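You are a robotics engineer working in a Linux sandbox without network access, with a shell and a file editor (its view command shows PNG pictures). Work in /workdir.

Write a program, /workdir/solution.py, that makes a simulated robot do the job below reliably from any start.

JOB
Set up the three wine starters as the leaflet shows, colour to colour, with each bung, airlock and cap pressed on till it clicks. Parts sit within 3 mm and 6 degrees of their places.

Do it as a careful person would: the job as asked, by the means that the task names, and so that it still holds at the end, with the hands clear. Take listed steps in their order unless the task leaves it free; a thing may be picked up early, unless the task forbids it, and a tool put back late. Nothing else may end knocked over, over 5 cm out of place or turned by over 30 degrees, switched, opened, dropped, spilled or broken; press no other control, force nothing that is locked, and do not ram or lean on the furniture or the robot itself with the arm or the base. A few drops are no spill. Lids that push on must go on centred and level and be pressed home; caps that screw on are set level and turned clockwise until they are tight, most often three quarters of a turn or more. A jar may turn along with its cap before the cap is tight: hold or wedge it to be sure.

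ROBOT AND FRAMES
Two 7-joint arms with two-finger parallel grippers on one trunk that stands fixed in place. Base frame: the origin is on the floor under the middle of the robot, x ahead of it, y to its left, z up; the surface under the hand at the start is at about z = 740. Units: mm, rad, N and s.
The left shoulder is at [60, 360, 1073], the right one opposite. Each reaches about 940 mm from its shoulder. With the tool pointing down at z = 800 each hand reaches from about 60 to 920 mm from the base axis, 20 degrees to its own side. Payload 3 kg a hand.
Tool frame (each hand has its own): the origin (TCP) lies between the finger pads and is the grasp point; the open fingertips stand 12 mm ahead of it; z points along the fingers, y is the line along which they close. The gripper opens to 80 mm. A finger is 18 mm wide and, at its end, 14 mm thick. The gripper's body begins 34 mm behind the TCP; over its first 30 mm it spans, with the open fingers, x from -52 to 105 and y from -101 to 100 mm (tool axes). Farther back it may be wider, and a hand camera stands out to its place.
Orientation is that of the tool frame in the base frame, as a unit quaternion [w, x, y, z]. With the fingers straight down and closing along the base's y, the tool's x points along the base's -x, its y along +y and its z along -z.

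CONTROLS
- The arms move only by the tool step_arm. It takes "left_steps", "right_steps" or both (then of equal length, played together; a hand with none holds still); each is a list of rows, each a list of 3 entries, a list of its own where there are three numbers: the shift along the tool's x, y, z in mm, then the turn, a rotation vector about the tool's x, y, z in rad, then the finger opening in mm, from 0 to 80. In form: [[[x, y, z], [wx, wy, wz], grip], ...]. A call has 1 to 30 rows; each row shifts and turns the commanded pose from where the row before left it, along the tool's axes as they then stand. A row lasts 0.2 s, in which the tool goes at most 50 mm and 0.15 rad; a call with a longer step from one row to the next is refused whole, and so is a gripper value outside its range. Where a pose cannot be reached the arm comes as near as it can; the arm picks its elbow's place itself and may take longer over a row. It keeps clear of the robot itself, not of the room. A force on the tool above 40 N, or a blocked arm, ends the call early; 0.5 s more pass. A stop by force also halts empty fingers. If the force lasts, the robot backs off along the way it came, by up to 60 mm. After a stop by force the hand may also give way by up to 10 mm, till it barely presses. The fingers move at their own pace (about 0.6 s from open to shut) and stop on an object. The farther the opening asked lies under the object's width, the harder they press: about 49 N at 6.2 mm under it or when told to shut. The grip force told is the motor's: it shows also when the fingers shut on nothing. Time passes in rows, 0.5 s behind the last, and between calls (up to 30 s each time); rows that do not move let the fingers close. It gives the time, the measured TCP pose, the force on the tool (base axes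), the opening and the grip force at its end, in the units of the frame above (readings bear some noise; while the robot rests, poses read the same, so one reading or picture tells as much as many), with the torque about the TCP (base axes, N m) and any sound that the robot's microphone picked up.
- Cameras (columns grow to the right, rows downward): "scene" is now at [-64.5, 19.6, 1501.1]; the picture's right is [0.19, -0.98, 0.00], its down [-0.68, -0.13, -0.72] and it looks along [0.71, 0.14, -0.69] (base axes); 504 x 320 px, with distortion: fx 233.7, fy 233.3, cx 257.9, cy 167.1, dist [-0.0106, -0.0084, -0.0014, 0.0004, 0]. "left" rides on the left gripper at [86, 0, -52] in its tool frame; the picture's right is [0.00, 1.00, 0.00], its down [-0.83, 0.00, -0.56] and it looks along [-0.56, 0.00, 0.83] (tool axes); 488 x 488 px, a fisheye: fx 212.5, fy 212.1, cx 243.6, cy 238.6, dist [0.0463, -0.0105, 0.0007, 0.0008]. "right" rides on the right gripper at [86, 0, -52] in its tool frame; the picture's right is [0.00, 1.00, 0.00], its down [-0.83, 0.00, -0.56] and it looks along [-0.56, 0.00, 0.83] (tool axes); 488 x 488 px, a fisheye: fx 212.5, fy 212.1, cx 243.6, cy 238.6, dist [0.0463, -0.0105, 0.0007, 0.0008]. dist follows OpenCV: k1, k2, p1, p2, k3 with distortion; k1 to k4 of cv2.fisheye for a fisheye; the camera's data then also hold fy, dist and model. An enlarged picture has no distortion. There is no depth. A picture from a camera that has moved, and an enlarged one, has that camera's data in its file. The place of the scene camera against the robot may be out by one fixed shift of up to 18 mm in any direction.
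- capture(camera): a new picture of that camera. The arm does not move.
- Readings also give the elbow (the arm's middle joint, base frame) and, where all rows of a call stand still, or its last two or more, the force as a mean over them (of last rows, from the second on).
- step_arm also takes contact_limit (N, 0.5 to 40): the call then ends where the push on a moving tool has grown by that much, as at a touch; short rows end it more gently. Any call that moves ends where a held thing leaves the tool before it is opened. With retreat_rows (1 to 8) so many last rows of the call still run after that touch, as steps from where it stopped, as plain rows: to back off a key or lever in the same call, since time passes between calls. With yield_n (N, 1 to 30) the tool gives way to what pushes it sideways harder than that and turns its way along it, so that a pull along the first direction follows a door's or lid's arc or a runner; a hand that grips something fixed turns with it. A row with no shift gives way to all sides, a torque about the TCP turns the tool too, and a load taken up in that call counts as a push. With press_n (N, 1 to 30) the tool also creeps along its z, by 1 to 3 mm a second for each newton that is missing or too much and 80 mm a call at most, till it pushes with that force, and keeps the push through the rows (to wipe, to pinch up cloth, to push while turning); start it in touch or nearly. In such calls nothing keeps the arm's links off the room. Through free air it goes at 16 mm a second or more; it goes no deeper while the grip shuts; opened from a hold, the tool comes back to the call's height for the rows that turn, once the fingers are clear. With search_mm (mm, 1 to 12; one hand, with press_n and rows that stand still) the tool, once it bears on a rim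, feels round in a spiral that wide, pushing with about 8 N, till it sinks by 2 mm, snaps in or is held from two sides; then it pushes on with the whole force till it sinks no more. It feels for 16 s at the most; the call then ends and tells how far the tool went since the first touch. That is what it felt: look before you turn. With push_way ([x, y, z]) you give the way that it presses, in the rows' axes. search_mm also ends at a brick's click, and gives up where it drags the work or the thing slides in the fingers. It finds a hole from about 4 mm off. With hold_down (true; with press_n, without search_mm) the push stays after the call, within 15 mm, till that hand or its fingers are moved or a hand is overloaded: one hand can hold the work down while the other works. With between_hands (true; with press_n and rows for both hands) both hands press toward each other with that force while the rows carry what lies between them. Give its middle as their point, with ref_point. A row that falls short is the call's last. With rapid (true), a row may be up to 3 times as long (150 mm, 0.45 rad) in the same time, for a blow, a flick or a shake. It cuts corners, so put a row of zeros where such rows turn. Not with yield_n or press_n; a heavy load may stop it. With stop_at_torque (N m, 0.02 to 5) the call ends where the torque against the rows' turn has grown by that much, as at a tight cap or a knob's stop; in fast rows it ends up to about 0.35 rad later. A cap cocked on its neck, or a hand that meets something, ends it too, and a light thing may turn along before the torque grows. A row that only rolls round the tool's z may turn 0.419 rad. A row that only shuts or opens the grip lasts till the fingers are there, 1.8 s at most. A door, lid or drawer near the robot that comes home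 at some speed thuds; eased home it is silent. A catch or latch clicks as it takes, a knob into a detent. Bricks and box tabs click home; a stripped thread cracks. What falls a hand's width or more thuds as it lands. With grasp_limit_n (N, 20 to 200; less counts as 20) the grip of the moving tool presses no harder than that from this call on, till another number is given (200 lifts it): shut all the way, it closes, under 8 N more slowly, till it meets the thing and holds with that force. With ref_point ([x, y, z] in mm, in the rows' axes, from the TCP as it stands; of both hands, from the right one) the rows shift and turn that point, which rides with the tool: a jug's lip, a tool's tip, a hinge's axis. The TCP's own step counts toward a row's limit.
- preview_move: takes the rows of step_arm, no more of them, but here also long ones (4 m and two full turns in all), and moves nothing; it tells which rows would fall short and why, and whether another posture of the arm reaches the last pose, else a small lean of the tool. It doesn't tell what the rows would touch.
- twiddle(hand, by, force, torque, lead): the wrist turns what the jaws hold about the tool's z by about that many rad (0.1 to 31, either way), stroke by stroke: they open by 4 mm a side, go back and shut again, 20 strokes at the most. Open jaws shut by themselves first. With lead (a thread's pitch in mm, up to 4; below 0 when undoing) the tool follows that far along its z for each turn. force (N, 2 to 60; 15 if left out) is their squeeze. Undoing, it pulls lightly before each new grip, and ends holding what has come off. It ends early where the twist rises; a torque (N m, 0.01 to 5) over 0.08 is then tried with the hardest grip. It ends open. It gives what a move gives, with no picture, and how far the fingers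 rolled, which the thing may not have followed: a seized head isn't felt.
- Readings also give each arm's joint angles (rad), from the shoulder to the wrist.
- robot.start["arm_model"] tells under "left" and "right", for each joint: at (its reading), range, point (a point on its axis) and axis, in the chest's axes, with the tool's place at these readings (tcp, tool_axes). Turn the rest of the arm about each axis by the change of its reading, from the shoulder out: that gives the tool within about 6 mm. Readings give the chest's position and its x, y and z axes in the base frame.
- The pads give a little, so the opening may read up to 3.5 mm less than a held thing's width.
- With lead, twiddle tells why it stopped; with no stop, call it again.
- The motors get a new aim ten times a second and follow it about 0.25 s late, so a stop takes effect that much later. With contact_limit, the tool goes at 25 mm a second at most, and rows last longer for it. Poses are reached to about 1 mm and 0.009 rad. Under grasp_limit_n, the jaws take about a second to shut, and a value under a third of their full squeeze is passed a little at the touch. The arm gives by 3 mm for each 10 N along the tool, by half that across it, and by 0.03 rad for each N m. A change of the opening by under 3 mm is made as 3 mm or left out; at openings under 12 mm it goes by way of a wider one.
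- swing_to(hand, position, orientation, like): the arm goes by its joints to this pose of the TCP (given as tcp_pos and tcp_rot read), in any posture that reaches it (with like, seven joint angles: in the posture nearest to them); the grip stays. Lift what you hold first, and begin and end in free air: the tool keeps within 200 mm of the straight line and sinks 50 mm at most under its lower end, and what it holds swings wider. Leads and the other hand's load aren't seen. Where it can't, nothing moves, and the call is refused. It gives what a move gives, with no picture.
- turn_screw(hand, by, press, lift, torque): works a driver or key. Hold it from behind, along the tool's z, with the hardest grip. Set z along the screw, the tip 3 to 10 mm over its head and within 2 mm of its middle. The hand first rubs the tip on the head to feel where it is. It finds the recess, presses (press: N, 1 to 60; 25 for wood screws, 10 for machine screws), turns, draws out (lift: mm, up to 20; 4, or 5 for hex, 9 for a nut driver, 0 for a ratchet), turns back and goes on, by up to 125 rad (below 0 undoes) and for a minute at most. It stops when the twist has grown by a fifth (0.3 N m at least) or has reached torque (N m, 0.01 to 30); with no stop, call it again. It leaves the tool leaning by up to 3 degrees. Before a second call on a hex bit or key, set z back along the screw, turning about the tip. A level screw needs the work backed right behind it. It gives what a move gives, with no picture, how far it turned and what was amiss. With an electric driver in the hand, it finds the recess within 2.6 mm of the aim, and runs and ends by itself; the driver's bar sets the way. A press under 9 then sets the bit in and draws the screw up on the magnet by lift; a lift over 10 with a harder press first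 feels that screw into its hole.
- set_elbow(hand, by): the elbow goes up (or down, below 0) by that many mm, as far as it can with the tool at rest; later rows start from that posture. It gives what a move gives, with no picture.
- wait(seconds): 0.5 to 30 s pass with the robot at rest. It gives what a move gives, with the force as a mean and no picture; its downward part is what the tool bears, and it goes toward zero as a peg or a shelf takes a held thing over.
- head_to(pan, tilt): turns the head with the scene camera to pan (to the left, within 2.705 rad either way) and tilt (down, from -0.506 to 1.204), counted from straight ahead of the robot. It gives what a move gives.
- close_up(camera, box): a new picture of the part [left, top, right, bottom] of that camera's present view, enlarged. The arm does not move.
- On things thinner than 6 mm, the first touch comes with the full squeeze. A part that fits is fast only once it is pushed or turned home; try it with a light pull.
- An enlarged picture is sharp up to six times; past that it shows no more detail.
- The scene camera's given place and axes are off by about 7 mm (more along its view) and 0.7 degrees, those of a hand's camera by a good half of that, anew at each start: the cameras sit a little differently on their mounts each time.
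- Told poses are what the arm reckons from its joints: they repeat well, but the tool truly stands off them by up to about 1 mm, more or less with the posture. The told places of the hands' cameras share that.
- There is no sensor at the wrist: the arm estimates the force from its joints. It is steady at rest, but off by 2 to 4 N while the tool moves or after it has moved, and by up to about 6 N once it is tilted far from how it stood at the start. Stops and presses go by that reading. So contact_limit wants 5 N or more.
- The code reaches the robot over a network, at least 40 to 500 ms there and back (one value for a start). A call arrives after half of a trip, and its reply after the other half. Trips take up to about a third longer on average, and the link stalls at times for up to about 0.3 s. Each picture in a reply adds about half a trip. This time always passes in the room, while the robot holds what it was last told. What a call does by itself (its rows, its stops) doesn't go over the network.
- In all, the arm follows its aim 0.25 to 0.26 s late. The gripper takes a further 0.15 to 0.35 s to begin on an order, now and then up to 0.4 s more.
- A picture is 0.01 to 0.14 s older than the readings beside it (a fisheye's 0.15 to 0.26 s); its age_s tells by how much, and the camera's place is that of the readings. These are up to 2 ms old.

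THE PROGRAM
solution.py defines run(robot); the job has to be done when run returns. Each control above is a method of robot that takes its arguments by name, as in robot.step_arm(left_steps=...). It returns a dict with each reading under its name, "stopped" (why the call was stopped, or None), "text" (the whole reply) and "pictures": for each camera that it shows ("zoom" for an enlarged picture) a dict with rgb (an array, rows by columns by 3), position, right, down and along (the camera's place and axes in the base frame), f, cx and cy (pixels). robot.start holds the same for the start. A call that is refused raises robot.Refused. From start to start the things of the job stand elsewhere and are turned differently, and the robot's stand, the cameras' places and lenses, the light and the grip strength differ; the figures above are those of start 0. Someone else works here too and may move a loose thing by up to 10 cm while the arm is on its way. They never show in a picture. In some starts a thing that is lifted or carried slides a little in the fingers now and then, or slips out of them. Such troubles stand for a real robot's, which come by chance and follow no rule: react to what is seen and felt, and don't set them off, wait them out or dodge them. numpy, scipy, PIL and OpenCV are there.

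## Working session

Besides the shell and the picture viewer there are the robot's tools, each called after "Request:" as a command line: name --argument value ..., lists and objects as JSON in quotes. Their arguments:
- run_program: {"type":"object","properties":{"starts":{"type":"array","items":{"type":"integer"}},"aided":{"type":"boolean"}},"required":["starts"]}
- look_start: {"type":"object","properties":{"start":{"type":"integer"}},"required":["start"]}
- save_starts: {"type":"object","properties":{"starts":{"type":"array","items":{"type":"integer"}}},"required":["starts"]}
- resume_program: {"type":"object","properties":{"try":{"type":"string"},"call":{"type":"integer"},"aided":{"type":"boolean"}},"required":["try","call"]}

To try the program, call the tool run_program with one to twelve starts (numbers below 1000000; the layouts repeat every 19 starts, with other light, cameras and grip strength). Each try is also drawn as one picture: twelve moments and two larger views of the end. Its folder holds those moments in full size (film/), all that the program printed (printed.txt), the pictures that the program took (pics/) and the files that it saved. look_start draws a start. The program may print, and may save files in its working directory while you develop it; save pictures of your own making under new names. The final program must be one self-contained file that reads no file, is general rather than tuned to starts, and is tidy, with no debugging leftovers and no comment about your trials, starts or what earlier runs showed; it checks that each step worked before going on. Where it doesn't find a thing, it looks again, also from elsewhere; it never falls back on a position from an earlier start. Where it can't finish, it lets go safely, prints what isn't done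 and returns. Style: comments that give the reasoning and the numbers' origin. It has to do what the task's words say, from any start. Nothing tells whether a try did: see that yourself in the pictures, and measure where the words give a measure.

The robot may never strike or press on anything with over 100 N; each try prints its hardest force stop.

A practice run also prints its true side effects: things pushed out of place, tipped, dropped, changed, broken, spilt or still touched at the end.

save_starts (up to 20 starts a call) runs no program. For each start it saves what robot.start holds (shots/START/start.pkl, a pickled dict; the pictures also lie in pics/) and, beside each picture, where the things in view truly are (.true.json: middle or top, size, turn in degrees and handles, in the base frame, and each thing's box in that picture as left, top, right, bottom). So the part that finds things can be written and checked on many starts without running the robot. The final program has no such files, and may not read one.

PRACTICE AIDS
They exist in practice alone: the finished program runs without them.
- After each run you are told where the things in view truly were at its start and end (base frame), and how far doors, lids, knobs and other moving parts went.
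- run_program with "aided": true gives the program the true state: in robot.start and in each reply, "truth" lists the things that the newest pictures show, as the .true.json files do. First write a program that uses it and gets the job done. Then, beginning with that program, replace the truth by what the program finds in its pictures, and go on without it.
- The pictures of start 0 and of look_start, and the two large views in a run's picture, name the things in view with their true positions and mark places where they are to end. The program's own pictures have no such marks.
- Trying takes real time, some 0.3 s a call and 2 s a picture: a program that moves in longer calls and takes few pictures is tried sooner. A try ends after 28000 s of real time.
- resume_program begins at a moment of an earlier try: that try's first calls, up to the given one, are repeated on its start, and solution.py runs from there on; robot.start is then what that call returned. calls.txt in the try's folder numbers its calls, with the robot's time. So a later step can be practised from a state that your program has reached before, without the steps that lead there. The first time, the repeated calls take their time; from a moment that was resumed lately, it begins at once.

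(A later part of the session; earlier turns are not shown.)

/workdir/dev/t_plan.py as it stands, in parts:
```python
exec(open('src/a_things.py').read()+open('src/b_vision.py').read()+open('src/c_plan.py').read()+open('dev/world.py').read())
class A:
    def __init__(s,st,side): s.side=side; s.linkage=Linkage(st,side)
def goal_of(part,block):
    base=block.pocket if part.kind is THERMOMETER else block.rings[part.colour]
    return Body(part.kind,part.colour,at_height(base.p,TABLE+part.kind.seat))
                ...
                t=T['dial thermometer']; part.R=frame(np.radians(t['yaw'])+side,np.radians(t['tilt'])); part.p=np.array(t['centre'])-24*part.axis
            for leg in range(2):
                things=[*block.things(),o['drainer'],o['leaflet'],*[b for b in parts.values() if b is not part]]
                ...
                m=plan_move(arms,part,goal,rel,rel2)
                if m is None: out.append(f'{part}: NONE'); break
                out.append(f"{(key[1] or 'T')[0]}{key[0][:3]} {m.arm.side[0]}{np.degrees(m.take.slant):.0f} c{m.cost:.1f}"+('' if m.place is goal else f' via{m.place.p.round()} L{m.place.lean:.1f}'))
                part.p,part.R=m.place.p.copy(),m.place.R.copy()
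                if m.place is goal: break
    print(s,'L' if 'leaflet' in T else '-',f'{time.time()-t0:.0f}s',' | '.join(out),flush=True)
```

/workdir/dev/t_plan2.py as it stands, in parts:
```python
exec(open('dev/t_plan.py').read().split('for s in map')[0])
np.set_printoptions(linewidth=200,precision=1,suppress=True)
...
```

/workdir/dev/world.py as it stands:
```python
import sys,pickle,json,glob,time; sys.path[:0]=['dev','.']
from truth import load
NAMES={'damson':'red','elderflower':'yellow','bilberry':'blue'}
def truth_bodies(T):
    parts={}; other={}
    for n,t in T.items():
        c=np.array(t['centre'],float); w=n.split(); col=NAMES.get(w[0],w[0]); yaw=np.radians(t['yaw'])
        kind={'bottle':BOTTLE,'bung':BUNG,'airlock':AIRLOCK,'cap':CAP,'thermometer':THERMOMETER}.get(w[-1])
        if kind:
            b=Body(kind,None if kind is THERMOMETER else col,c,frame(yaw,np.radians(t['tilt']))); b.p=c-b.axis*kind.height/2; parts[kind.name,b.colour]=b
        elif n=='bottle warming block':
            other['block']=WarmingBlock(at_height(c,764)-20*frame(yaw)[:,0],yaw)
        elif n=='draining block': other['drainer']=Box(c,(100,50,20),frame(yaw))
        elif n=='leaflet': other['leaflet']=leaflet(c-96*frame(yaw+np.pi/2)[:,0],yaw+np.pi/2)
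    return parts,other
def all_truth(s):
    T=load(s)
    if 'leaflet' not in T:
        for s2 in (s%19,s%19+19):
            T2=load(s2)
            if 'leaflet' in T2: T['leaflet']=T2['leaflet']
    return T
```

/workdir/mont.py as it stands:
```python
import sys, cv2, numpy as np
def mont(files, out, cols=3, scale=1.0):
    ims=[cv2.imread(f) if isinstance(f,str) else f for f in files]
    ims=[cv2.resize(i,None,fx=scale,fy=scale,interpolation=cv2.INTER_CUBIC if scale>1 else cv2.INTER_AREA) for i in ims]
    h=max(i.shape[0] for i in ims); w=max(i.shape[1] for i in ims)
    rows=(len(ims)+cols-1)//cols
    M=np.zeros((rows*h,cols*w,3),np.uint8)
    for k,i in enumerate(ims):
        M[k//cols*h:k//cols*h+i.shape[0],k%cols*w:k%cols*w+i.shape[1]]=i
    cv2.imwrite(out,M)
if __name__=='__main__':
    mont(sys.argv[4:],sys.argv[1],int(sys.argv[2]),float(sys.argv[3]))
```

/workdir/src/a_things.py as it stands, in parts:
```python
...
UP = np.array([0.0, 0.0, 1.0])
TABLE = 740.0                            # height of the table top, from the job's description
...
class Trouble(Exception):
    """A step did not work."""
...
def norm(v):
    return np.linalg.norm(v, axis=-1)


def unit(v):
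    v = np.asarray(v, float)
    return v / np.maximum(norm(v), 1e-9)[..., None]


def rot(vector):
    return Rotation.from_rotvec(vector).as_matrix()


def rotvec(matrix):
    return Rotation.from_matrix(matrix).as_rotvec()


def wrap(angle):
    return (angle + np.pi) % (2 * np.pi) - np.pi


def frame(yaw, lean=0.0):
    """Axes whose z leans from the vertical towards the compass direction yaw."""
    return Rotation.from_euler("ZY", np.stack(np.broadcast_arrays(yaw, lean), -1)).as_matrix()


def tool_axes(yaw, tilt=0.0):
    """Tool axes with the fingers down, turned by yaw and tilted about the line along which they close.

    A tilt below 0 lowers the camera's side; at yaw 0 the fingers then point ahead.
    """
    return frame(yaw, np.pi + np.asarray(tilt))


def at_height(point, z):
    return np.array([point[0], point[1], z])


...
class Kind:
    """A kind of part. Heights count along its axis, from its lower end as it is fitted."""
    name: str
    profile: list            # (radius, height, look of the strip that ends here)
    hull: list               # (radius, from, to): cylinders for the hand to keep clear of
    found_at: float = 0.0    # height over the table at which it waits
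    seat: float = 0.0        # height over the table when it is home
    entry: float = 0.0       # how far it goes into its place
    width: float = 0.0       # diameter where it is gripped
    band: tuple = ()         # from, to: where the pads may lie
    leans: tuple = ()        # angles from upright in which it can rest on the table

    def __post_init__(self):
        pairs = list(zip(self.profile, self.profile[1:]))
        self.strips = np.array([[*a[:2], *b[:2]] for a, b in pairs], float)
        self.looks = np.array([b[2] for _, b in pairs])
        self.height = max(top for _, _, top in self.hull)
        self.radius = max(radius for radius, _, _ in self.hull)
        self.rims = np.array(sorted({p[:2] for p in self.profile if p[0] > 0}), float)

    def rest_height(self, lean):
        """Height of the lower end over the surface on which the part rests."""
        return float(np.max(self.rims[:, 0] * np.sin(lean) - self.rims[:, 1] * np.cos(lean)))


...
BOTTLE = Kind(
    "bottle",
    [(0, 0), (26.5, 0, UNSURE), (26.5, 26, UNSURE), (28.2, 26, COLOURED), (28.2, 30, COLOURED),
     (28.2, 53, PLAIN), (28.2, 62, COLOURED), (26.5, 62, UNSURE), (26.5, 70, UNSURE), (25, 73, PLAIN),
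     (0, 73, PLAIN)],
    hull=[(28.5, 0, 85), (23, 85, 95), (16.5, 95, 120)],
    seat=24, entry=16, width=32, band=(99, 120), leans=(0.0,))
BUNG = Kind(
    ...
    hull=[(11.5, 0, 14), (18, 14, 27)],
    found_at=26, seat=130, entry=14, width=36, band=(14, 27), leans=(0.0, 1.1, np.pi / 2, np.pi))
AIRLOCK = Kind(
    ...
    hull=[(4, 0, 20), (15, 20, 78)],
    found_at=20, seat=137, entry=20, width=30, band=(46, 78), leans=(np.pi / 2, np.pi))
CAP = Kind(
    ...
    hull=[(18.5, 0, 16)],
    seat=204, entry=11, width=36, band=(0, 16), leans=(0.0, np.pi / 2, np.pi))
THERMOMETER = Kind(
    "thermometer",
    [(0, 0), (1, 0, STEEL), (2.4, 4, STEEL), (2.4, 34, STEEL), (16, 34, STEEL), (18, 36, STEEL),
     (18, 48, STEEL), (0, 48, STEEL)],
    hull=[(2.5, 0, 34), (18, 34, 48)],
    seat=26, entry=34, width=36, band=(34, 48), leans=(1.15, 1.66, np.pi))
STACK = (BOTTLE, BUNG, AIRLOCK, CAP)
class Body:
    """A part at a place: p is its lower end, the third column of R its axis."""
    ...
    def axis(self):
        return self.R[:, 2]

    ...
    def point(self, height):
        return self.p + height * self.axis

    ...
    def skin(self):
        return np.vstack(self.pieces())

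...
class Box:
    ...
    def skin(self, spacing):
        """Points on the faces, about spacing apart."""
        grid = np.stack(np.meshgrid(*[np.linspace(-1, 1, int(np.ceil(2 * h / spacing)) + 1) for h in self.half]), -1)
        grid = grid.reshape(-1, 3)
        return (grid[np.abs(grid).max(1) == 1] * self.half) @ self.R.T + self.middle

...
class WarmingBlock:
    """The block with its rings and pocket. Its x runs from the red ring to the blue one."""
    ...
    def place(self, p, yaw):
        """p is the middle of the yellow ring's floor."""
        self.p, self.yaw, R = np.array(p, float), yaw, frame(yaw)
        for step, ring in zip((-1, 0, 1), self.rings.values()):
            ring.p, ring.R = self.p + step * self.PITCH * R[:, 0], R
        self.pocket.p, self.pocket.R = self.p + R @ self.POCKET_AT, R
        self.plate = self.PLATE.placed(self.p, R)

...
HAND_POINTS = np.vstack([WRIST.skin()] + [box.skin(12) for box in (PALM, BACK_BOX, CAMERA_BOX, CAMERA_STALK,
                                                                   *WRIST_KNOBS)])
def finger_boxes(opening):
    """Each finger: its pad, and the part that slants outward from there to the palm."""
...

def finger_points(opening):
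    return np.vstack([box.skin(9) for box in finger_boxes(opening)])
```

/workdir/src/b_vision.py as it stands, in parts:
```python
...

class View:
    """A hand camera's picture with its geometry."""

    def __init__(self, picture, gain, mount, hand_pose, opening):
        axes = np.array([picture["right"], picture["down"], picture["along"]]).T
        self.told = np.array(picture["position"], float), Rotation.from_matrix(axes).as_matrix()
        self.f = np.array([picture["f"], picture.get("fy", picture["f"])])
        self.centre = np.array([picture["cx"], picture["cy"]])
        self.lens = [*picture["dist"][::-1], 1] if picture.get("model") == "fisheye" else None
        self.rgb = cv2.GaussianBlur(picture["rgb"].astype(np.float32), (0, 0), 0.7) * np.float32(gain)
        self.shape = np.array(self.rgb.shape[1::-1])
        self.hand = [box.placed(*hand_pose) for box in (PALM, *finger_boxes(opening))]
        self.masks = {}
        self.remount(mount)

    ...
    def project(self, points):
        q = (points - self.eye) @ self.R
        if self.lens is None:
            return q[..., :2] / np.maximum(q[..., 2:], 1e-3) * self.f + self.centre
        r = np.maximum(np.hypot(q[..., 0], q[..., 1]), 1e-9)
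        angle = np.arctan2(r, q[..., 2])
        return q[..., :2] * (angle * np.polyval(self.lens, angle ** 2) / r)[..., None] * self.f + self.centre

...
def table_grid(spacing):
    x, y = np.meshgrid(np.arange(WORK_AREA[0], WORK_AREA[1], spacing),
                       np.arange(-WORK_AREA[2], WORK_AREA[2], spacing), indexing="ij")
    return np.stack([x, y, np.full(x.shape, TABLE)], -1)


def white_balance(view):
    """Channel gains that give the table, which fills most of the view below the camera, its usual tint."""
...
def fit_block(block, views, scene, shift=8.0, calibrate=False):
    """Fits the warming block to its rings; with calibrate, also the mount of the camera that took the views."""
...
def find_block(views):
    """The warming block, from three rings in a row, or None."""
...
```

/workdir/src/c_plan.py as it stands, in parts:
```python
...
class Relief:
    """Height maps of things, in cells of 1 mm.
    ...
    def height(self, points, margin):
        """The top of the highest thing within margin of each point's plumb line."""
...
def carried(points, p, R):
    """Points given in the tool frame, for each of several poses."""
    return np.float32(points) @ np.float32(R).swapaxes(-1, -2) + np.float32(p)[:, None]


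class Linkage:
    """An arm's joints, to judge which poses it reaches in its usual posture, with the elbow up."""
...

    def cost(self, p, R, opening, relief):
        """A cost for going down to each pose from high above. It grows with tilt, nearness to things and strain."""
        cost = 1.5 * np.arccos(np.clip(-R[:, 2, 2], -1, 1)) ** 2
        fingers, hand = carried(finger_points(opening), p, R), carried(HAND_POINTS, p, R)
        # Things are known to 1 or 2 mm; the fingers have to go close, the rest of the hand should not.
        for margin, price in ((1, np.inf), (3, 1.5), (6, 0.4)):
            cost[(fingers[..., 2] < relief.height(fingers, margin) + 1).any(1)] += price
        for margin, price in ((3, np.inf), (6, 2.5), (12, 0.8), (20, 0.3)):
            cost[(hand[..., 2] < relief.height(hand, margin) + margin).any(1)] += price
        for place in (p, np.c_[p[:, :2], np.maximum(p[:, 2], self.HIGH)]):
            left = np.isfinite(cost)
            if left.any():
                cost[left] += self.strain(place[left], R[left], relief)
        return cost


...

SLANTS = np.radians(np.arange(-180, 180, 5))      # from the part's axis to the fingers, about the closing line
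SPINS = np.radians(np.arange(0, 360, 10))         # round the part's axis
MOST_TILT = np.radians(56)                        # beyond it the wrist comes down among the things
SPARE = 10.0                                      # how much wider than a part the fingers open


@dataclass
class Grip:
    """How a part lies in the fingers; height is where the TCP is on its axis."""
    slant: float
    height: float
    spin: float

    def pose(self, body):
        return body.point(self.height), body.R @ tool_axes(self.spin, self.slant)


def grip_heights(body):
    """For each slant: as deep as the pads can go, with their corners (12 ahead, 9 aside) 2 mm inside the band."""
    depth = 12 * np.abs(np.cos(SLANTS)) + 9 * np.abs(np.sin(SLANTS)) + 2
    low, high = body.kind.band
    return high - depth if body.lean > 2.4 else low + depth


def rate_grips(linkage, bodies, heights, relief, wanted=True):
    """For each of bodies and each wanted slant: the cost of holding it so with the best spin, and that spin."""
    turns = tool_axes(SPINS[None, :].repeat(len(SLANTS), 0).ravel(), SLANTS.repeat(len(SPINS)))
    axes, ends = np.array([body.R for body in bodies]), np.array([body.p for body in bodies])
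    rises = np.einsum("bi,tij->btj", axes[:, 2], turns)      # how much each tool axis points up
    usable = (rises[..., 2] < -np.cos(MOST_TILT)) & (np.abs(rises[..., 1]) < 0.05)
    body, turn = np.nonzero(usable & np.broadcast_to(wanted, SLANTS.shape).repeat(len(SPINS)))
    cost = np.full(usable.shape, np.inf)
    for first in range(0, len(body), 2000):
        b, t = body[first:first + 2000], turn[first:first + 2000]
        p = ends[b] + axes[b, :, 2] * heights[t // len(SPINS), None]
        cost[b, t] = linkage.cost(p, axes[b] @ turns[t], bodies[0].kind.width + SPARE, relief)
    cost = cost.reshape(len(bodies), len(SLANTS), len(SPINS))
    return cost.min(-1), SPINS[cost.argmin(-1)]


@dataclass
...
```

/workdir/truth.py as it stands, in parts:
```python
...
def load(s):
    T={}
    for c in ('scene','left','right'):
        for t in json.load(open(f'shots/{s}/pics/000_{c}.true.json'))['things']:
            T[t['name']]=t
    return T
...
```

View /tmp/a.png

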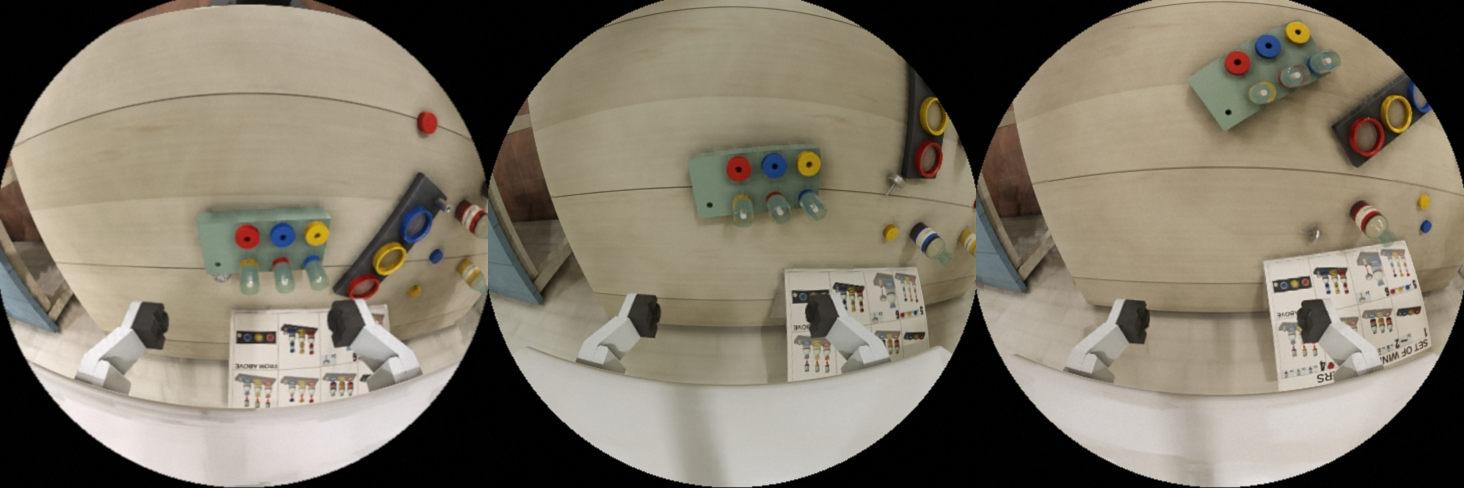

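```bash
cd /workdir; python3 - <<'E'
s=open('src/a_things.py').read()
s=s.replace('''    width: float = 0.0       # diameter where it is gripped
    band: tuple = ()         # from, to: where the pads may lie
''','''    bands: tuple = ()        # (from, to, diameter): where the pads may lie
''')
s=s.replace('width=32, band=(99, 120)','bands=[(99, 120, 32)]').replace('width=36, band=(14, 27)','bands=[(14, 27, 36)]').replace('width=30, band=(46, 78)','bands=[(46, 78, 30)]').replace('width=36, band=(0, 16)','bands=[(0, 16, 36)]').replace('width=36, band=(34, 48)','bands=[(34, 48, 36), (4, 33, 5)]')
s=s.replace('''def finger_points(opening):
    return np.vstack([box.skin(9) for box in finger_boxes(opening)])
''','''FINGER_POINTS = np.vstack([box.skin(9) for box in finger_boxes(0.1)])
''')
open('src/a_things.py','w').write(s)
s=open('src/c_plan.py').read()
s=s.replace('''        fingers, hand = carried(finger_points(opening), p, R), carried(HAND_POINTS, p, R)
''','''        spread = np.multiply.outer(opening / 2, np.sign(FINGER_POINTS) * [0, 1, 0])
        fingers, hand = carried(FINGER_POINTS + spread, p, R), carried(HAND_POINTS, p, R)
''').replace("def cost(self, p, R, opening, relief):","def cost(self, p, R, opening, relief):")
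a=s.index('SLANTS = ')
s=s[:a]+'''SLANTS = np.radians(np.arange(-180, 180, 5))      # from the part's axis to the fingers, about the closing line
SPINS = np.radians(np.arange(0, 360, 10))         # round the part's axis
MOST_TILT = np.radians(56)                        # beyond it the wrist comes down among the things
SPARE = 10.0                                      # how much wider than a part the fingers open


@dataclass
class Grip:
    """A way to hold a part, whatever the spin round its axis."""
    turn: np.ndarray         # the tool's axes in the part's frame
    height: float            # where along the part's axis the TCP is
    width: float
    back: float = 0.0        # how far short of that axis it stays

    def pose(self, body, spin):
        R = body.R @ frame(spin) @ self.turn
        return body.point(self.height) - self.back * R[:, 2], R


def grips_for(body):
    """Grips across each band, as deep as the pads' corners (12 ahead, 9 aside) can go with 2 mm to spare."""
    depths = 12 * np.abs(np.cos(SLANTS)) + 9 * np.abs(np.sin(SLANTS)) + 2
    grips = [Grip(turn, high - depth if body.lean > 2.4 else low + depth, width)
             for low, high, width in body.kind.bands for turn, depth in zip(tool_axes(0, SLANTS), depths)]
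    if body.kind is THERMOMETER:      # where something stands close beside it: by the dial's faces, above the stem
        low, high, width = body.kind.bands[0]
        grips += [Grip(rot([side * np.pi / 2, 0, 0]), (low + high) / 2, high - low, width / 2) for side in (-1, 1)]
    return grips


def rate_grips(linkage, bodies, grips, relief):
    """For each of bodies and each of grips: the cost of holding it so with the best spin, and that spin."""
    turns, heights, widths, backs = (np.array([getattr(grip, name) for grip in grips])
                                     for name in ("turn", "height", "width", "back"))
    turns = frame(SPINS) @ turns[:, None]
    axes, ends = np.array([body.R for body in bodies]), np.array([body.p for body in bodies])
    rises = np.einsum("bi,gsij->bgsj", axes[:, 2], turns)      # how much each tool axis points up
    level = (np.abs(rises[..., 1]) < 0.05) | (backs > 0)[:, None]
    usable = np.argwhere(level & (rises[..., 2] < -np.cos(MOST_TILT)))
    cost = np.full(level.shape, np.inf)
    for first in range(0, len(usable), 2000):
        b, g, s = usable[first:first + 2000].T
        R = axes[b] @ turns[g, s]
        p = ends[b] + heights[g, None] * axes[b, :, 2] - backs[g, None] * R[:, :, 2]
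        cost[b, g, s] = linkage.cost(p, R, widths[g] + SPARE, relief)
    return cost.min(-1), SPINS[cost.argmin(-1)]


@dataclass
class Move:
    """One arm takes a part with one grip and sets it down at a place."""
    cost: float
    arm: object
    grip: Grip
    take_spin: float
    put_spin: float
    place: Body


def cheapest_moves(arms, parts, places, around_parts, around_places):
    """The cheapest move to each of places, or from each of parts; one of the two lists holds a single body."""
    best = [Move(np.inf, *[None] * 5)] * max(len(parts), len(places))
    single, relief = (parts, around_parts) if len(parts) == 1 else (places, around_places)
    for arm in arms:
        grips = grips_for(parts[0])
        costs, spins = rate_grips(arm.linkage, single, grips, relief)
        usable = np.isfinite(costs[0])
        if not usable.any():
            continue
        grips, ends = [grip for grip, ok in zip(grips, usable) if ok], [(costs[:, usable], spins[:, usable])]
        if single is parts:
            ends.append(rate_grips(arm.linkage, places, grips, around_places))
        else:
            ends.insert(0, rate_grips(arm.linkage, parts, grips, around_parts))
        take, take_spins, put, put_spins = np.broadcast_arrays(*ends[0], *ends[1])
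        total = take + put + (0 if arm.busy else 0.3)      # changing arms takes time
        for n, g in enumerate(total.argmin(1)):
            if total[n, g] < best[n].cost:
                best[n] = Move(total[n, g], arm, grips[g], take_spins[n, g], put_spins[n, g], places[n % len(places)])
    return best


def resting_places(part, relief):
    """Ways in which the part could lie or stand at a few roomy spots in the middle of the table."""
    grid = table_grid(30).reshape(-1, 3)
    grid = grid[(np.abs(grid[:, 0] - 560) < 170) & (np.abs(grid[:, 1]) < 500)]
    room = sum(relief.height(grid, margin) == TABLE for margin in (50, 90, 130))
    score, spots = np.where(room > 0, room - norm(grid - part.p) / 600, -np.inf), []
    while len(spots) < 5 and np.isfinite(score.max()):
        spots.append(grid[score.argmax()])
        score[norm(grid - spots[-1]) < 130] = -np.inf
    return [Body(part.kind, part.colour, spot + UP * part.kind.rest_height(lean), frame(yaw, lean))
            for spot in spots for lean in part.kind.leans if lean < 2.4
            for yaw in (SPINS[::3] if lean else [0.0])]


def plan_move(arms, part, goal, around_part, around_goal):
    """The move to the goal or, where no one grip serves well at both ends, to a place at which to grip anew."""
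    direct, = cheapest_moves(arms, [part], [goal], around_part, around_goal)
    if direct.cost < 4:
        return direct
    return min(direct, plan_detour(arms, part, goal, around_part, around_part, around_goal), key=lambda m: m.cost)


def plan_detour(arms, part, goal, around_part, around_places, around_goal):
    """The best move to a resting place. Its cost includes the move onward, or a high price if that takes two more."""
    places = resting_places(part, around_places)
    if not places:
        return Move(np.inf, *[None] * 5)
    moves = cheapest_moves(arms, [part], places, around_part, around_places)
    for move, onward in zip(moves, cheapest_moves(arms, places, [goal], around_places, around_goal)):
        move.cost += min(onward.cost, 20) + 1.5
    return min(moves, key=lambda move: move.cost)


'''
open('src/c_plan.py','w').write(s)
s=open('dev/t_plan.py').read()
s=s.replace("s.side=side;","s.side=side; s.busy=False;").replace("for leg in range(2)","for leg in range(4)").replace("if m is None:","if not np.isfinite(m.cost):")
s=s.replace("{np.degrees(m.take.slant):.0f} c","{desc(m.grip)} c").replace("                if m.place is goal: break","                for a in arms: a.busy=a is m.arm\n                if m.place is goal: break")
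s=s.replace("def goal_of","def desc(g): return 'F' if g.back else ('S' if g.width<10 else '')+'%.0f'%np.degrees(wrap(np.arctan2(g.turn[0,2],g.turn[2,2])-np.pi))\ndef goal_of")
s=s.replace("' | '.join(out)","''.join(o.split()[1][0] for o in out[:12]),max(float(o.split(' c')[1].split()[0]) for o in out[:12]),' | '.join(out[12:])")
open('dev/t_plan.py','w').write(s)
E
(python3 dev/t_plan.py 0 1 2 3 4 5 6 7 8 9 > /tmp/p1 2>&1 & python3 dev/t_plan.py 10 11 12 13 14 15 16 17 18 > /tmp/p2 2>&1; wait; cat /tmp/p1 /tmp/p2)
```

```text
0 - 11s llllllllllll 1.7 Tthe rS-125 c15.3 via[410.  10. 762.] L1.7 | Tthe r-80 c2.8 via[410. 310. 742.] L1.2 | Tthe r-35 c1.1
1 - 7s lllrllrrrlrl 3.4 Tthe lS-125 c6.3 via[ 410. -140.  762.] L1.7 | Tthe l-55 c2.4
2 L 8s llrlrrrrrrll 1.2 Tthe lF c2.8 via[620. 100. 742.] L1.1 | Tthe l-35 c1.0 | Tthe l-55 c2.0
3 L 8s llllllllllll 1.4 Tthe rF c3.6 via[ 680. -110.  742.] L1.1 | Tthe r50 c1.3 | Tthe rF c3.1 via[ 710. -290.  742.] L1.1 | Tthe r50 c1.3
4 - 9s llllrlllllll 1.2 Tthe l95 c3.2 via[710. 430. 742.] L1.2 | Tthe l-35 c1.0 | Tthe lF c2.8 via[710. 430. 742.] L1.2 | Tthe l-35 c1.0
5 L 9s llllrlllllll 1.2 Tthe rS-125 c24.6 via[ 650. -260.  762.] L1.7 | Tthe r-80 c3.4 via[ 650. -260.  742.] L1.2 | Tthe l-40 c1.7
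6 L 9s lllrrrrrrrll 1.6 Tthe r100 c4.0 via[ 710. -380.  742.] L1.1 | Tthe r-35 c1.0 | Tthe r90 c2.8 via[ 440. -110.  742.] L1.1 | Tthe r-35 c1.0
7 L 9s llllrllllrrl 1.6 Tthe lF c3.5 via[620. 250. 742.] L1.2 | Tthe r45 c1.7 | Tthe rF c3.2 via[ 680. -170.  742.] L1.1 | Tthe r45 c1.4
8 - 8s llllrrllllll 1.0 Tthe lF c3.8 via[410. -80. 742.] L1.2 | Tthe r-35 c1.5 | Tthe rF c3.5 via[ 680. -410.  742.] L1.1 | Tthe r-35 c1.2
9 L 10s lrlrlrrrrlll 1.6 Tthe lF c3.4 via[ 440. -230.  742.] L1.1 | Tthe l55 c1.4 | Tthe lF c3.2 via[ 440. -230.  742.] L1.1 | Tthe l55 c1.4
10 - 10s lrrrrrrrrlll 3.2 Tthe rF c3.4 via[410. 220. 742.] L1.2 | Tthe l50 c1.6 | Tthe r-80 c3.5 via[410. 220. 742.] L1.2 | Tthe l50 c1.6
11 - 6s lllrrlllllll 2.8 Tthe r50 c1.5 | Tthe r55 c3.2
12 - 8s rlllrrrrrlll 1.0 Tthe l-30 c1.0 | Tthe l80 c3.0 via[ 410. -200.  742.] L1.1 | Tthe l-35 c1.0
13 L 11s lllrllrrrllr 1.6 Tthe lF c3.7 via[440. 250. 742.] L1.2 | Tthe r55 c1.7 | Tthe rF c3.3 via[440. 250. 742.] L1.1 | Tthe r55 c1.4
14 - 7s lllrrrrrrlll 1.5 Tthe r-55 c2.6 | Tthe rF c2.9 via[470. 160. 742.] L1.2 | Tthe r-35 c1.0
15 L 12s lllrlllrrrlr 4.6 Tthe r90 c2.8 via[ 710. -230.  742.] L1.1 | Tthe r-40 c1.0 | Tthe r-80 c2.7 via[410. 220. 742.] L1.2 | Tthe r-40 c1.0
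16 L 8s lllrlllrrlrr 1.2 Tthe rF c3.0 via[ 650. -470.  742.] L1.1 | Tthe r-35 c1.2 | Tthe r-55 c2.4
17 L 8s rllrllrrrlll 3.0 Tthe lF c4.5 via[ 410. -140.  742.] L1.1 | Tthe r55 c1.7 | Tthe r80 c3.1 via[410. 250. 742.] L1.2 | Tthe r55 c1.4
18 L 5s llllrllllrlr 1.0 Tthe r-55 c2.6 | Tthe r-55 c3.0
```

```bash
cd /workdir; cat > src/d_arm.py <<'E'
# ----------------------------------------------------------------------------- moving an arm

class Arm:
    """One arm with its gripper and its camera."""
    STEP, TURN = 48.0, 0.14      # a little under what one row may do
    TOUCH = 6.0                  # N; the force reading strays by up to 4 N while the arm moves

    def __init__(self, robot, side):
        self.robot, self.side, self.sign = robot, side, 1 if side == "left" else -1
        self.linkage = Linkage(robot.start, side)
        self.busy, self.load, self.opening = False, None, 80.0
        self.note(robot.start)
        self.gain, self.mount = np.ones(3), np.zeros(6)
        picture = robot.start["pictures"][side]
        eye, axes = camera_pose(picture)
        self.camera = (eye - self.p) @ self.R, self.R.T @ axes      # in the tool frame
        self.gain = white_balance(self.view(picture))

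    def note(self, reply):
        """Takes the readings from a reply."""
        w, x, y, z = reply[f"{self.side}_tcp_rot"]
        self.is_at(np.array(reply[f"{self.side}_tcp_pos"], float), Rotation.from_quat([x, y, z, w]).as_matrix())
        self.width, self.joints = reply[f"{self.side}_grip_width"], reply[f"{self.side}_joint angles"]
        return reply

    def is_at(self, p, R):
        self.p, self.R = p, R
        if self.load:
            part, offset, turn = self.load
            part.p, part.R = p + R @ offset, R @ turn

    def hold(self, part):
        """From now on the part moves with the hand, as it lies to it now."""
        self.load = part, (part.p - self.p) @ self.R, self.R.T @ part.R

    def view(self, picture):
        """Makes a view of a new picture, which also tells where the hand has come to rest."""
        eye, axes = camera_pose(picture)
        R = axes @ self.camera[1].T
        self.is_at(eye - R @ self.camera[0], R)
        return View(picture, self.gain, self.mount, (self.p, self.R), self.width)

    def look(self):
        return self.view(self.robot.capture(camera=self.side)["pictures"][self.side])

    def look_closely(self, wide, points):
        """An enlarged picture of the points, chosen in the wide view. It is sharp up to six times."""
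        pixels = wide.project(points)
        half = np.clip(np.ptp(pixels, axis=0).max() * 0.6 + 8, wide.shape[0] / 12, wide.shape[0] / 2 - 1)
        middle = np.clip((pixels.min(0) + pixels.max(0)) / 2, half, wide.shape - half)
        box = [int(v) for v in (*(middle - half), *(middle + half))]
        return self.view(self.robot.close_up(camera=self.side, box=box)["pictures"]["zoom"])

    def way(self, start, end, step):
        """Poses from start to end, a row apart and eased at both ends, so that no corner is cut.

        The tool turns about the vertical the way that the last joint allows and tilts evenly;
        what is upright in the fingers at both ends stays so.
        """
        yaws = [self.linkage.yaw(*pose) for pose in (start, end)]
        tilts = [rotvec(tool_axes(yaw).T @ R) for yaw, (_, R) in zip(yaws, (start, end))]
        size = max(norm(end[0] - start[0]) / step, (abs(yaws[1] - yaws[0]) + norm(tilts[1] - tilts[0])) / self.TURN)
        count = 1 if size < 0.3 else int(np.ceil(size)) + 2
        shares = np.cumsum([min(k + 1, count - k, 3) for k in range(count)])
        shares = shares / shares[-1]
        return (start[0] + np.outer(shares, end[0] - start[0]),
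                tool_axes(yaws[0] + shares * (yaws[1] - yaws[0])) @ rot(tilts[0] + np.outer(shares, tilts[1] - tilts[0])))

    def rows(self, poses, step):
        rows, (p, R) = [], (self.p, self.R)
        for pose in poses:
            for next_p, next_R in zip(*self.way((p, R), pose, step)):
                rows.append([((next_p - p) @ R).tolist(), rotvec(R.T @ next_R).tolist(), self.opening])
                p, R = next_p, next_R
        return rows

    def play(self, rows, **options):
        """Plays rows until one of them is stopped, and gives the replies."""
        replies = []
        for first in range(0, len(rows), 30):
            replies.append(self.note(self.robot.step_arm(**{f"{self.side}_steps": rows[first:first + 30]}, **options)))
            if replies[-1]["stopped"]:
                break
        return replies

    def still(self):
        return [[0, 0, 0], [0, 0, 0], self.opening]

    def go(self, *poses):
        """Through free air. A last row at rest lets the hand settle, since pictures are a little old."""
        stopped = self.play(self.rows(poses, self.STEP) + [self.still()])[-1]["stopped"]
        if stopped or norm(self.p - poses[-1][0]) > 10:
            raise Trouble(f"the {self.side} hand did not get there: {stopped or 'out of reach'}")

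    def rise(self, by):
        self.go((self.p + by * UP, self.R))

    def feel(self, p, R, limit=TOUCH, step=4.0):
        """Goes slowly to a pose, but stops where the push has grown by limit. Tells whether a click was heard."""
        replies = self.play(self.rows([(p, R)], step), contact_limit=limit)
        return any("snap" in str(reply.get("heard")) or "click" in str(reply.get("heard")) for reply in replies)

    def set_fingers(self, opening):
        self.opening = float(opening)
        self.play([self.still()])

    def travel(self, p, R, things):
        """Up, across and down to a pose, with the hand and its load 20 mm above all parts and whatever else is there."""
        points = [HAND_POINTS, FINGER_POINTS + np.sign(FINGER_POINTS) * [0, self.opening / 2, 0]]
        if self.load:
            points.append((self.load[0].skin() - self.p) @ self.R)
        places, turns = self.way((self.p, self.R), (p, R), 15.0)
        points = carried(np.vstack(points), np.vstack([self.p, places]) * [1, 1, 0], np.vstack([self.R[None], turns]))
        highest = max([TABLE + BOTTLE.height] + [t.skin()[:, 2].max() for t in things if isinstance(t, Body)])
        z = (np.maximum(Relief(things).height(points, 15), highest) + 20 - points[..., 2]).max()
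        self.go((at_height(self.p, max(self.p[2], z)), self.R), (at_height(p, max(p[2], z)), R))
        self.go((p, R))


E
python3 - <<'E'
s=open('/workdir/src/b_vision.py').read()
s=s.replace('''class View:
    """A hand''','''def camera_pose(picture):
    axes = np.array([picture["right"], picture["down"], picture["along"]]).T
    return np.array(picture["position"], float), Rotation.from_matrix(axes).as_matrix()


class View:
    """A hand''').replace('''        axes = np.array([picture["right"], picture["down"], picture["along"]]).T
        self.told = np.array(picture["position"], float), Rotation.from_matrix(axes).as_matrix()
''','''        self.told = camera_pose(picture)
''')
open('/workdir/src/b_vision.py','w').write(s)
E
cat > dev/e4.py <<'E'
import time, pickle
def run(robot):
    t0=time.time()
    arms=[Arm(robot,s) for s in ('left','right')]
    T={t['name']:t for t in robot.start['truth']}
    views=[a.view(robot.start['pictures'][a.side]) for a in arms]
    for a in arms:
        a.go((at_height(a.p,1080),a.R),(np.array([450,a.sign*560,1080]),tool_axes(0))); views.append(a.look())
    block=find_block(views); print(block.p,block.yaw)
    for a in arms:
        sh=a.linkage.shoulder; c=np.array([np.clip(block.p[0],400,620),block.p[1],0]); d=c-sh*[1,1,0]; c=sh*[1,1,0]+d*min(1,680/norm(d))
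        V=[]
        for p,yaw in (([680,a.sign*250,1080],-2.0),(at_height(c,1010),-2.6),(at_height(c,940),-1.0),(at_height(c,1010),0.6)):
            a.go((np.array(p,float),tool_axes(a.sign*yaw))); V.append(a.look()); print(a.joints)
        b=WarmingBlock(block.p,block.yaw); sh_,n,a.mount=fit_block(b,V,[],calibrate=True); print(a.side,sh_,n,a.mount.round(4),b.p.round(1),np.degrees(b.yaw))
        if a.side=='right':
            P=np.array(T['dial thermometer']['centre'],float); d=P-sh; d[2]=0
            for z,back,yaw in ((960,60,0.),(930,30,1.0)):
                c=at_height(P-unit(d)*back,z); c[0]=min(c[0],730); a.go((at_height(c,1000),tool_axes(yaw)),(c,tool_axes(yaw))); w=a.look(); a.look_closely(w,P+np.array([[40,40,0],[-40,-40,0],[40,-40,0],[-40,40,0]]))
        else: a.go((at_height(a.p,1080),a.R),(np.array([450,a.sign*560,1080]),tool_axes(0)))
    print('real',time.time()-t0)
E
cat src/a_things.py src/b_vision.py src/c_plan.py src/d_arm.py dev/e4.py > solution.py; python3 -c "import ast;ast.parse(open('solution.py').read())"
```

```text
(no output)
```

Request:
run_program --starts '[8,5]' --aided true

```text
start 8: the program ran to its end; ended at 47 s after 27 calls; force stops 0; side effects: none; picture: runs/009_start8/film.png
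truly, at the start (base frame, mm): bottle warming block middle [619.0, 228.0, 770.0], turned 157.0 degrees; damson starter bottle middle [531.0, 430.0, 800.0], turned -3.0 degrees; elderflower starter bottle middle [706.0, 582.0, 800.0], turned -73.0 degrees; bilberry starter bottle middle [463.0, 510.0, 800.0], turned 177.0 degrees; dial thermometer middle [685.0, -108.0, 751.0], turned 164.0 degrees; red bung middle [572.0, -60.0, 779.0], turned -87.0 degrees; red airlock middle [625.0, -5.0, 799.0], turned -87.0 degrees; red airlock cap middle [377.0, 233.0, 748.0], turned 122.0 degrees; yellow bung middle [567.0, 44.0, 779.0], turned -87.0 degrees; yellow airlock middle [628.0, -57.0, 799.0], turned -87.0 degrees; yellow airlock cap middle [782.0, 402.0, 748.0], turned -163.0 degrees; blue bung middle [569.0, -8.0, 779.0], turned -87.0 degrees; blue airlock middle [623.0, 47.0, 799.0], turned -87.0 degrees; blue airlock cap middle [659.0, 405.0, 748.0], turned -83.0 degrees; draining block middle [599.0, -33.0, 760.0], turned -87.0 degrees
truly, at the end (base frame, mm): bottle warming block middle [619.0, 228.0, 770.0], turned 157.0 degrees; damson starter bottle middle [531.0, 430.0, 800.0], turned -3.0 degrees; elderflower starter bottle middle [706.0, 582.0, 800.0], turned -73.0 degrees; bilberry starter bottle middle [463.0, 510.0, 800.0], turned 177.0 degrees; dial thermometer middle [685.0, -108.0, 751.0], turned 164.0 degrees; red bung middle [572.0, -60.0, 779.0], turned -87.0 degrees; red airlock middle [625.0, -5.0, 799.0], turned -87.0 degrees; red airlock cap middle [377.0, 233.0, 748.0], turned 122.0 degrees; yellow bung middle [567.0, 44.0, 779.0], turned -87.0 degrees; yellow airlock middle [628.0, -57.0, 799.0], turned -87.0 degrees; yellow airlock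 cap middle [782.0, 402.0, 748.0], turned -163.0 degrees; blue bung middle [569.0, -8.0, 779.0], turned -87.0 degrees; blue airlock middle [623.0, 47.0, 799.0], turned -87.0 degrees; blue airlock cap middle [659.0, 405.0, 748.0], turned -83.0 degrees; draining block middle [599.0, -33.0, 760.0], turned -87.0 degrees; leaflet middle [908.0, 107.0, 873.0], turned -94.0 degrees
[627.23113117 225.99733768 764.        ] 2.7457703077213242
[0.173, 0.244, 0.003, 1.724, -0.002, 1.175, -1.822]
[0.161, 0.148, 0.08, 2.044, -0.017, 0.946, -2.351]
[0.279, 0.253, -0.042, 2.1, 0.019, 0.794, -0.773]
[0.403, 0.147, -0.175, 2.049, 0.037, 0.942, 0.805]
left 0.9802847754654983 1826 [-2.0763e+00  3.6812e+00  1.9210e-01 -7.9000e-03  1.1000e-03 -2.6000e-03] [636.1 221.8 764. ] 157.01752927270266
[0.548, 0.265, -0.415, 1.721, 0.115, 1.182, -1.899]
[0.892, 0.454, -0.098, 1.599, 0.047, 1.089, -1.812]
[1.079, 0.559, -0.321, 1.651, 0.211, 0.97, -0.323]
[1.325, 0.538, -0.632, 1.588, 0.34, 1.127, 1.213]
right 0.9782608695652174 1472 [-9.2070e-01  1.3260e-01  6.2409e+00 -2.4000e-03 -4.0000e-03  9.4000e-03] [635.5 221.6 764. ] 157.2204943874986
real 154.67087841033936

start 5: the program ran to its end; ended at 55 s after 27 calls; force stops 0; side effects: none; picture: runs/009_start5/film.png
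truly, at the start (base frame, mm): bottle warming block middle [484.0, 150.0, 770.0], turned 85.0 degrees; damson starter bottle middle [629.0, 117.0, 800.0], turned 97.0 degrees; elderflower starter bottle middle [727.0, 423.0, 800.0], turned 124.0 degrees; bilberry starter bottle middle [553.0, 368.0, 800.0], turned 11.0 degrees; dial thermometer middle [537.0, -252.0, 764.0], turned -89.0 degrees; red bung middle [439.0, -243.0, 779.0], turned -97.0 degrees; red airlock middle [501.0, -198.0, 799.0], turned -97.0 degrees; red airlock cap middle [650.0, 431.0, 748.0], turned 172.0 degrees; yellow bung middle [451.0, -140.0, 779.0], turned -97.0 degrees; yellow airlock middle [494.0, -250.0, 799.0], turned -97.0 degrees; yellow airlock cap middle [573.0, 470.0, 748.0], turned -36.0 degrees; blue bung middle [445.0, -191.0, 779.0], turned -97.0 degrees; blue airlock middle [507.0, -146.0, 799.0], turned -97.0 degrees; blue airlock cap middle [672.0, 288.0, 748.0], turned -105.0 degrees; draining block middle [470.0, -220.0, 760.0], turned -97.0 degrees; leaflet middle [874.0, 72.0, 873.0], turned -89.0 degrees
truly, at the end (base frame, mm): bottle warming block middle [484.0, 150.0, 770.0], turned 85.0 degrees; damson starter bottle middle [629.0, 117.0, 800.0], turned 97.0 degrees; elderflower starter bottle middle [727.0, 423.0, 800.0], turned 124.0 degrees; bilberry starter bottle middle [553.0, 368.0, 800.0], turned 11.0 degrees; dial thermometer middle [537.0, -252.0, 764.0], turned -89.0 degrees; red bung middle [439.0, -243.0, 779.0], turned -97.0 degrees; red airlock middle [501.0, -198.0, 799.0], turned -97.0 degrees; red airlock cap middle [650.0, 431.0, 748.0], turned 172.0 degrees; yellow bung middle [451.0, -140.0, 779.0], turned -97.0 degrees; yellow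 airlock middle [494.0, -250.0, 799.0], turned -97.0 degrees; yellow airlock cap middle [573.0, 470.0, 748.0], turned -36.0 degrees; blue bung middle [445.0, -191.0, 779.0], turned -97.0 degrees; blue airlock middle [507.0, -146.0, 799.0], turned -97.0 degrees; blue airlock cap middle [672.0, 288.0, 748.0], turned -105.0 degrees; draining block middle [470.0, -220.0, 760.0], turned -97.0 degrees
[479.63514841 127.00983143 764.        ] 1.4719577014373042
[0.236, 0.246, -0.066, 1.723, 0.016, 1.173, -1.831]
[0.393, -0.12, 0.115, 2.375, 0.017, 0.888, -2.103]
[0.337, 0.007, 0.171, 2.436, 0.003, 0.702, -0.494]
[0.284, -0.122, 0.222, 2.379, 0.035, 0.878, 1.084]
left 0.9583333333333334 1776 [ 1.0157e+00  4.7790e-01  2.2259e+00 -4.9000e-03  6.6000e-03  5.0000e-04] [482.2 131.9 764. ] 84.94910845574432
[0.225, 0.236, -0.054, 1.735, 0.012, 1.168, -1.834]
[0.602, 0.347, 0.288, 1.772, -0.106, 1.038, -1.67]
[0.822, 0.424, 0.042, 1.836, -0.016, 0.885, -0.131]
[1.045, 0.344, -0.206, 1.772, 0.082, 1.031, 1.41]
right 0.9571514785757392 1657 [-4.7938e+00 -9.9950e-01 -5.9539e+00  3.1000e-03 -1.3000e-03 -6.8000e-03] [483.7 131.  764. ] 85.09490175237819
real 165.39604139328003
```

```bash
cd /workdir; ls runs/009_start8/pics | grep png | tr '\n' ' '; python3 mont.py /tmp/a.png 4 0.85 $(ls runs/009_start8/pics/*.png | grep -v 000_ | grep -v zoom) runs/009_start8/pics/*zoom.png runs/009_start5/pics/*zoom.png
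```

```text
000_left.png 000_right.png 000_scene.png 002_left.png 005_right.png 007_left.png 010_left.png 012_left.png 015_left.png 019_right.png 021_right.png 024_right.png 026_right.png 029_right.png 030_zoom.png 032_right.png 033_zoom.png 
```

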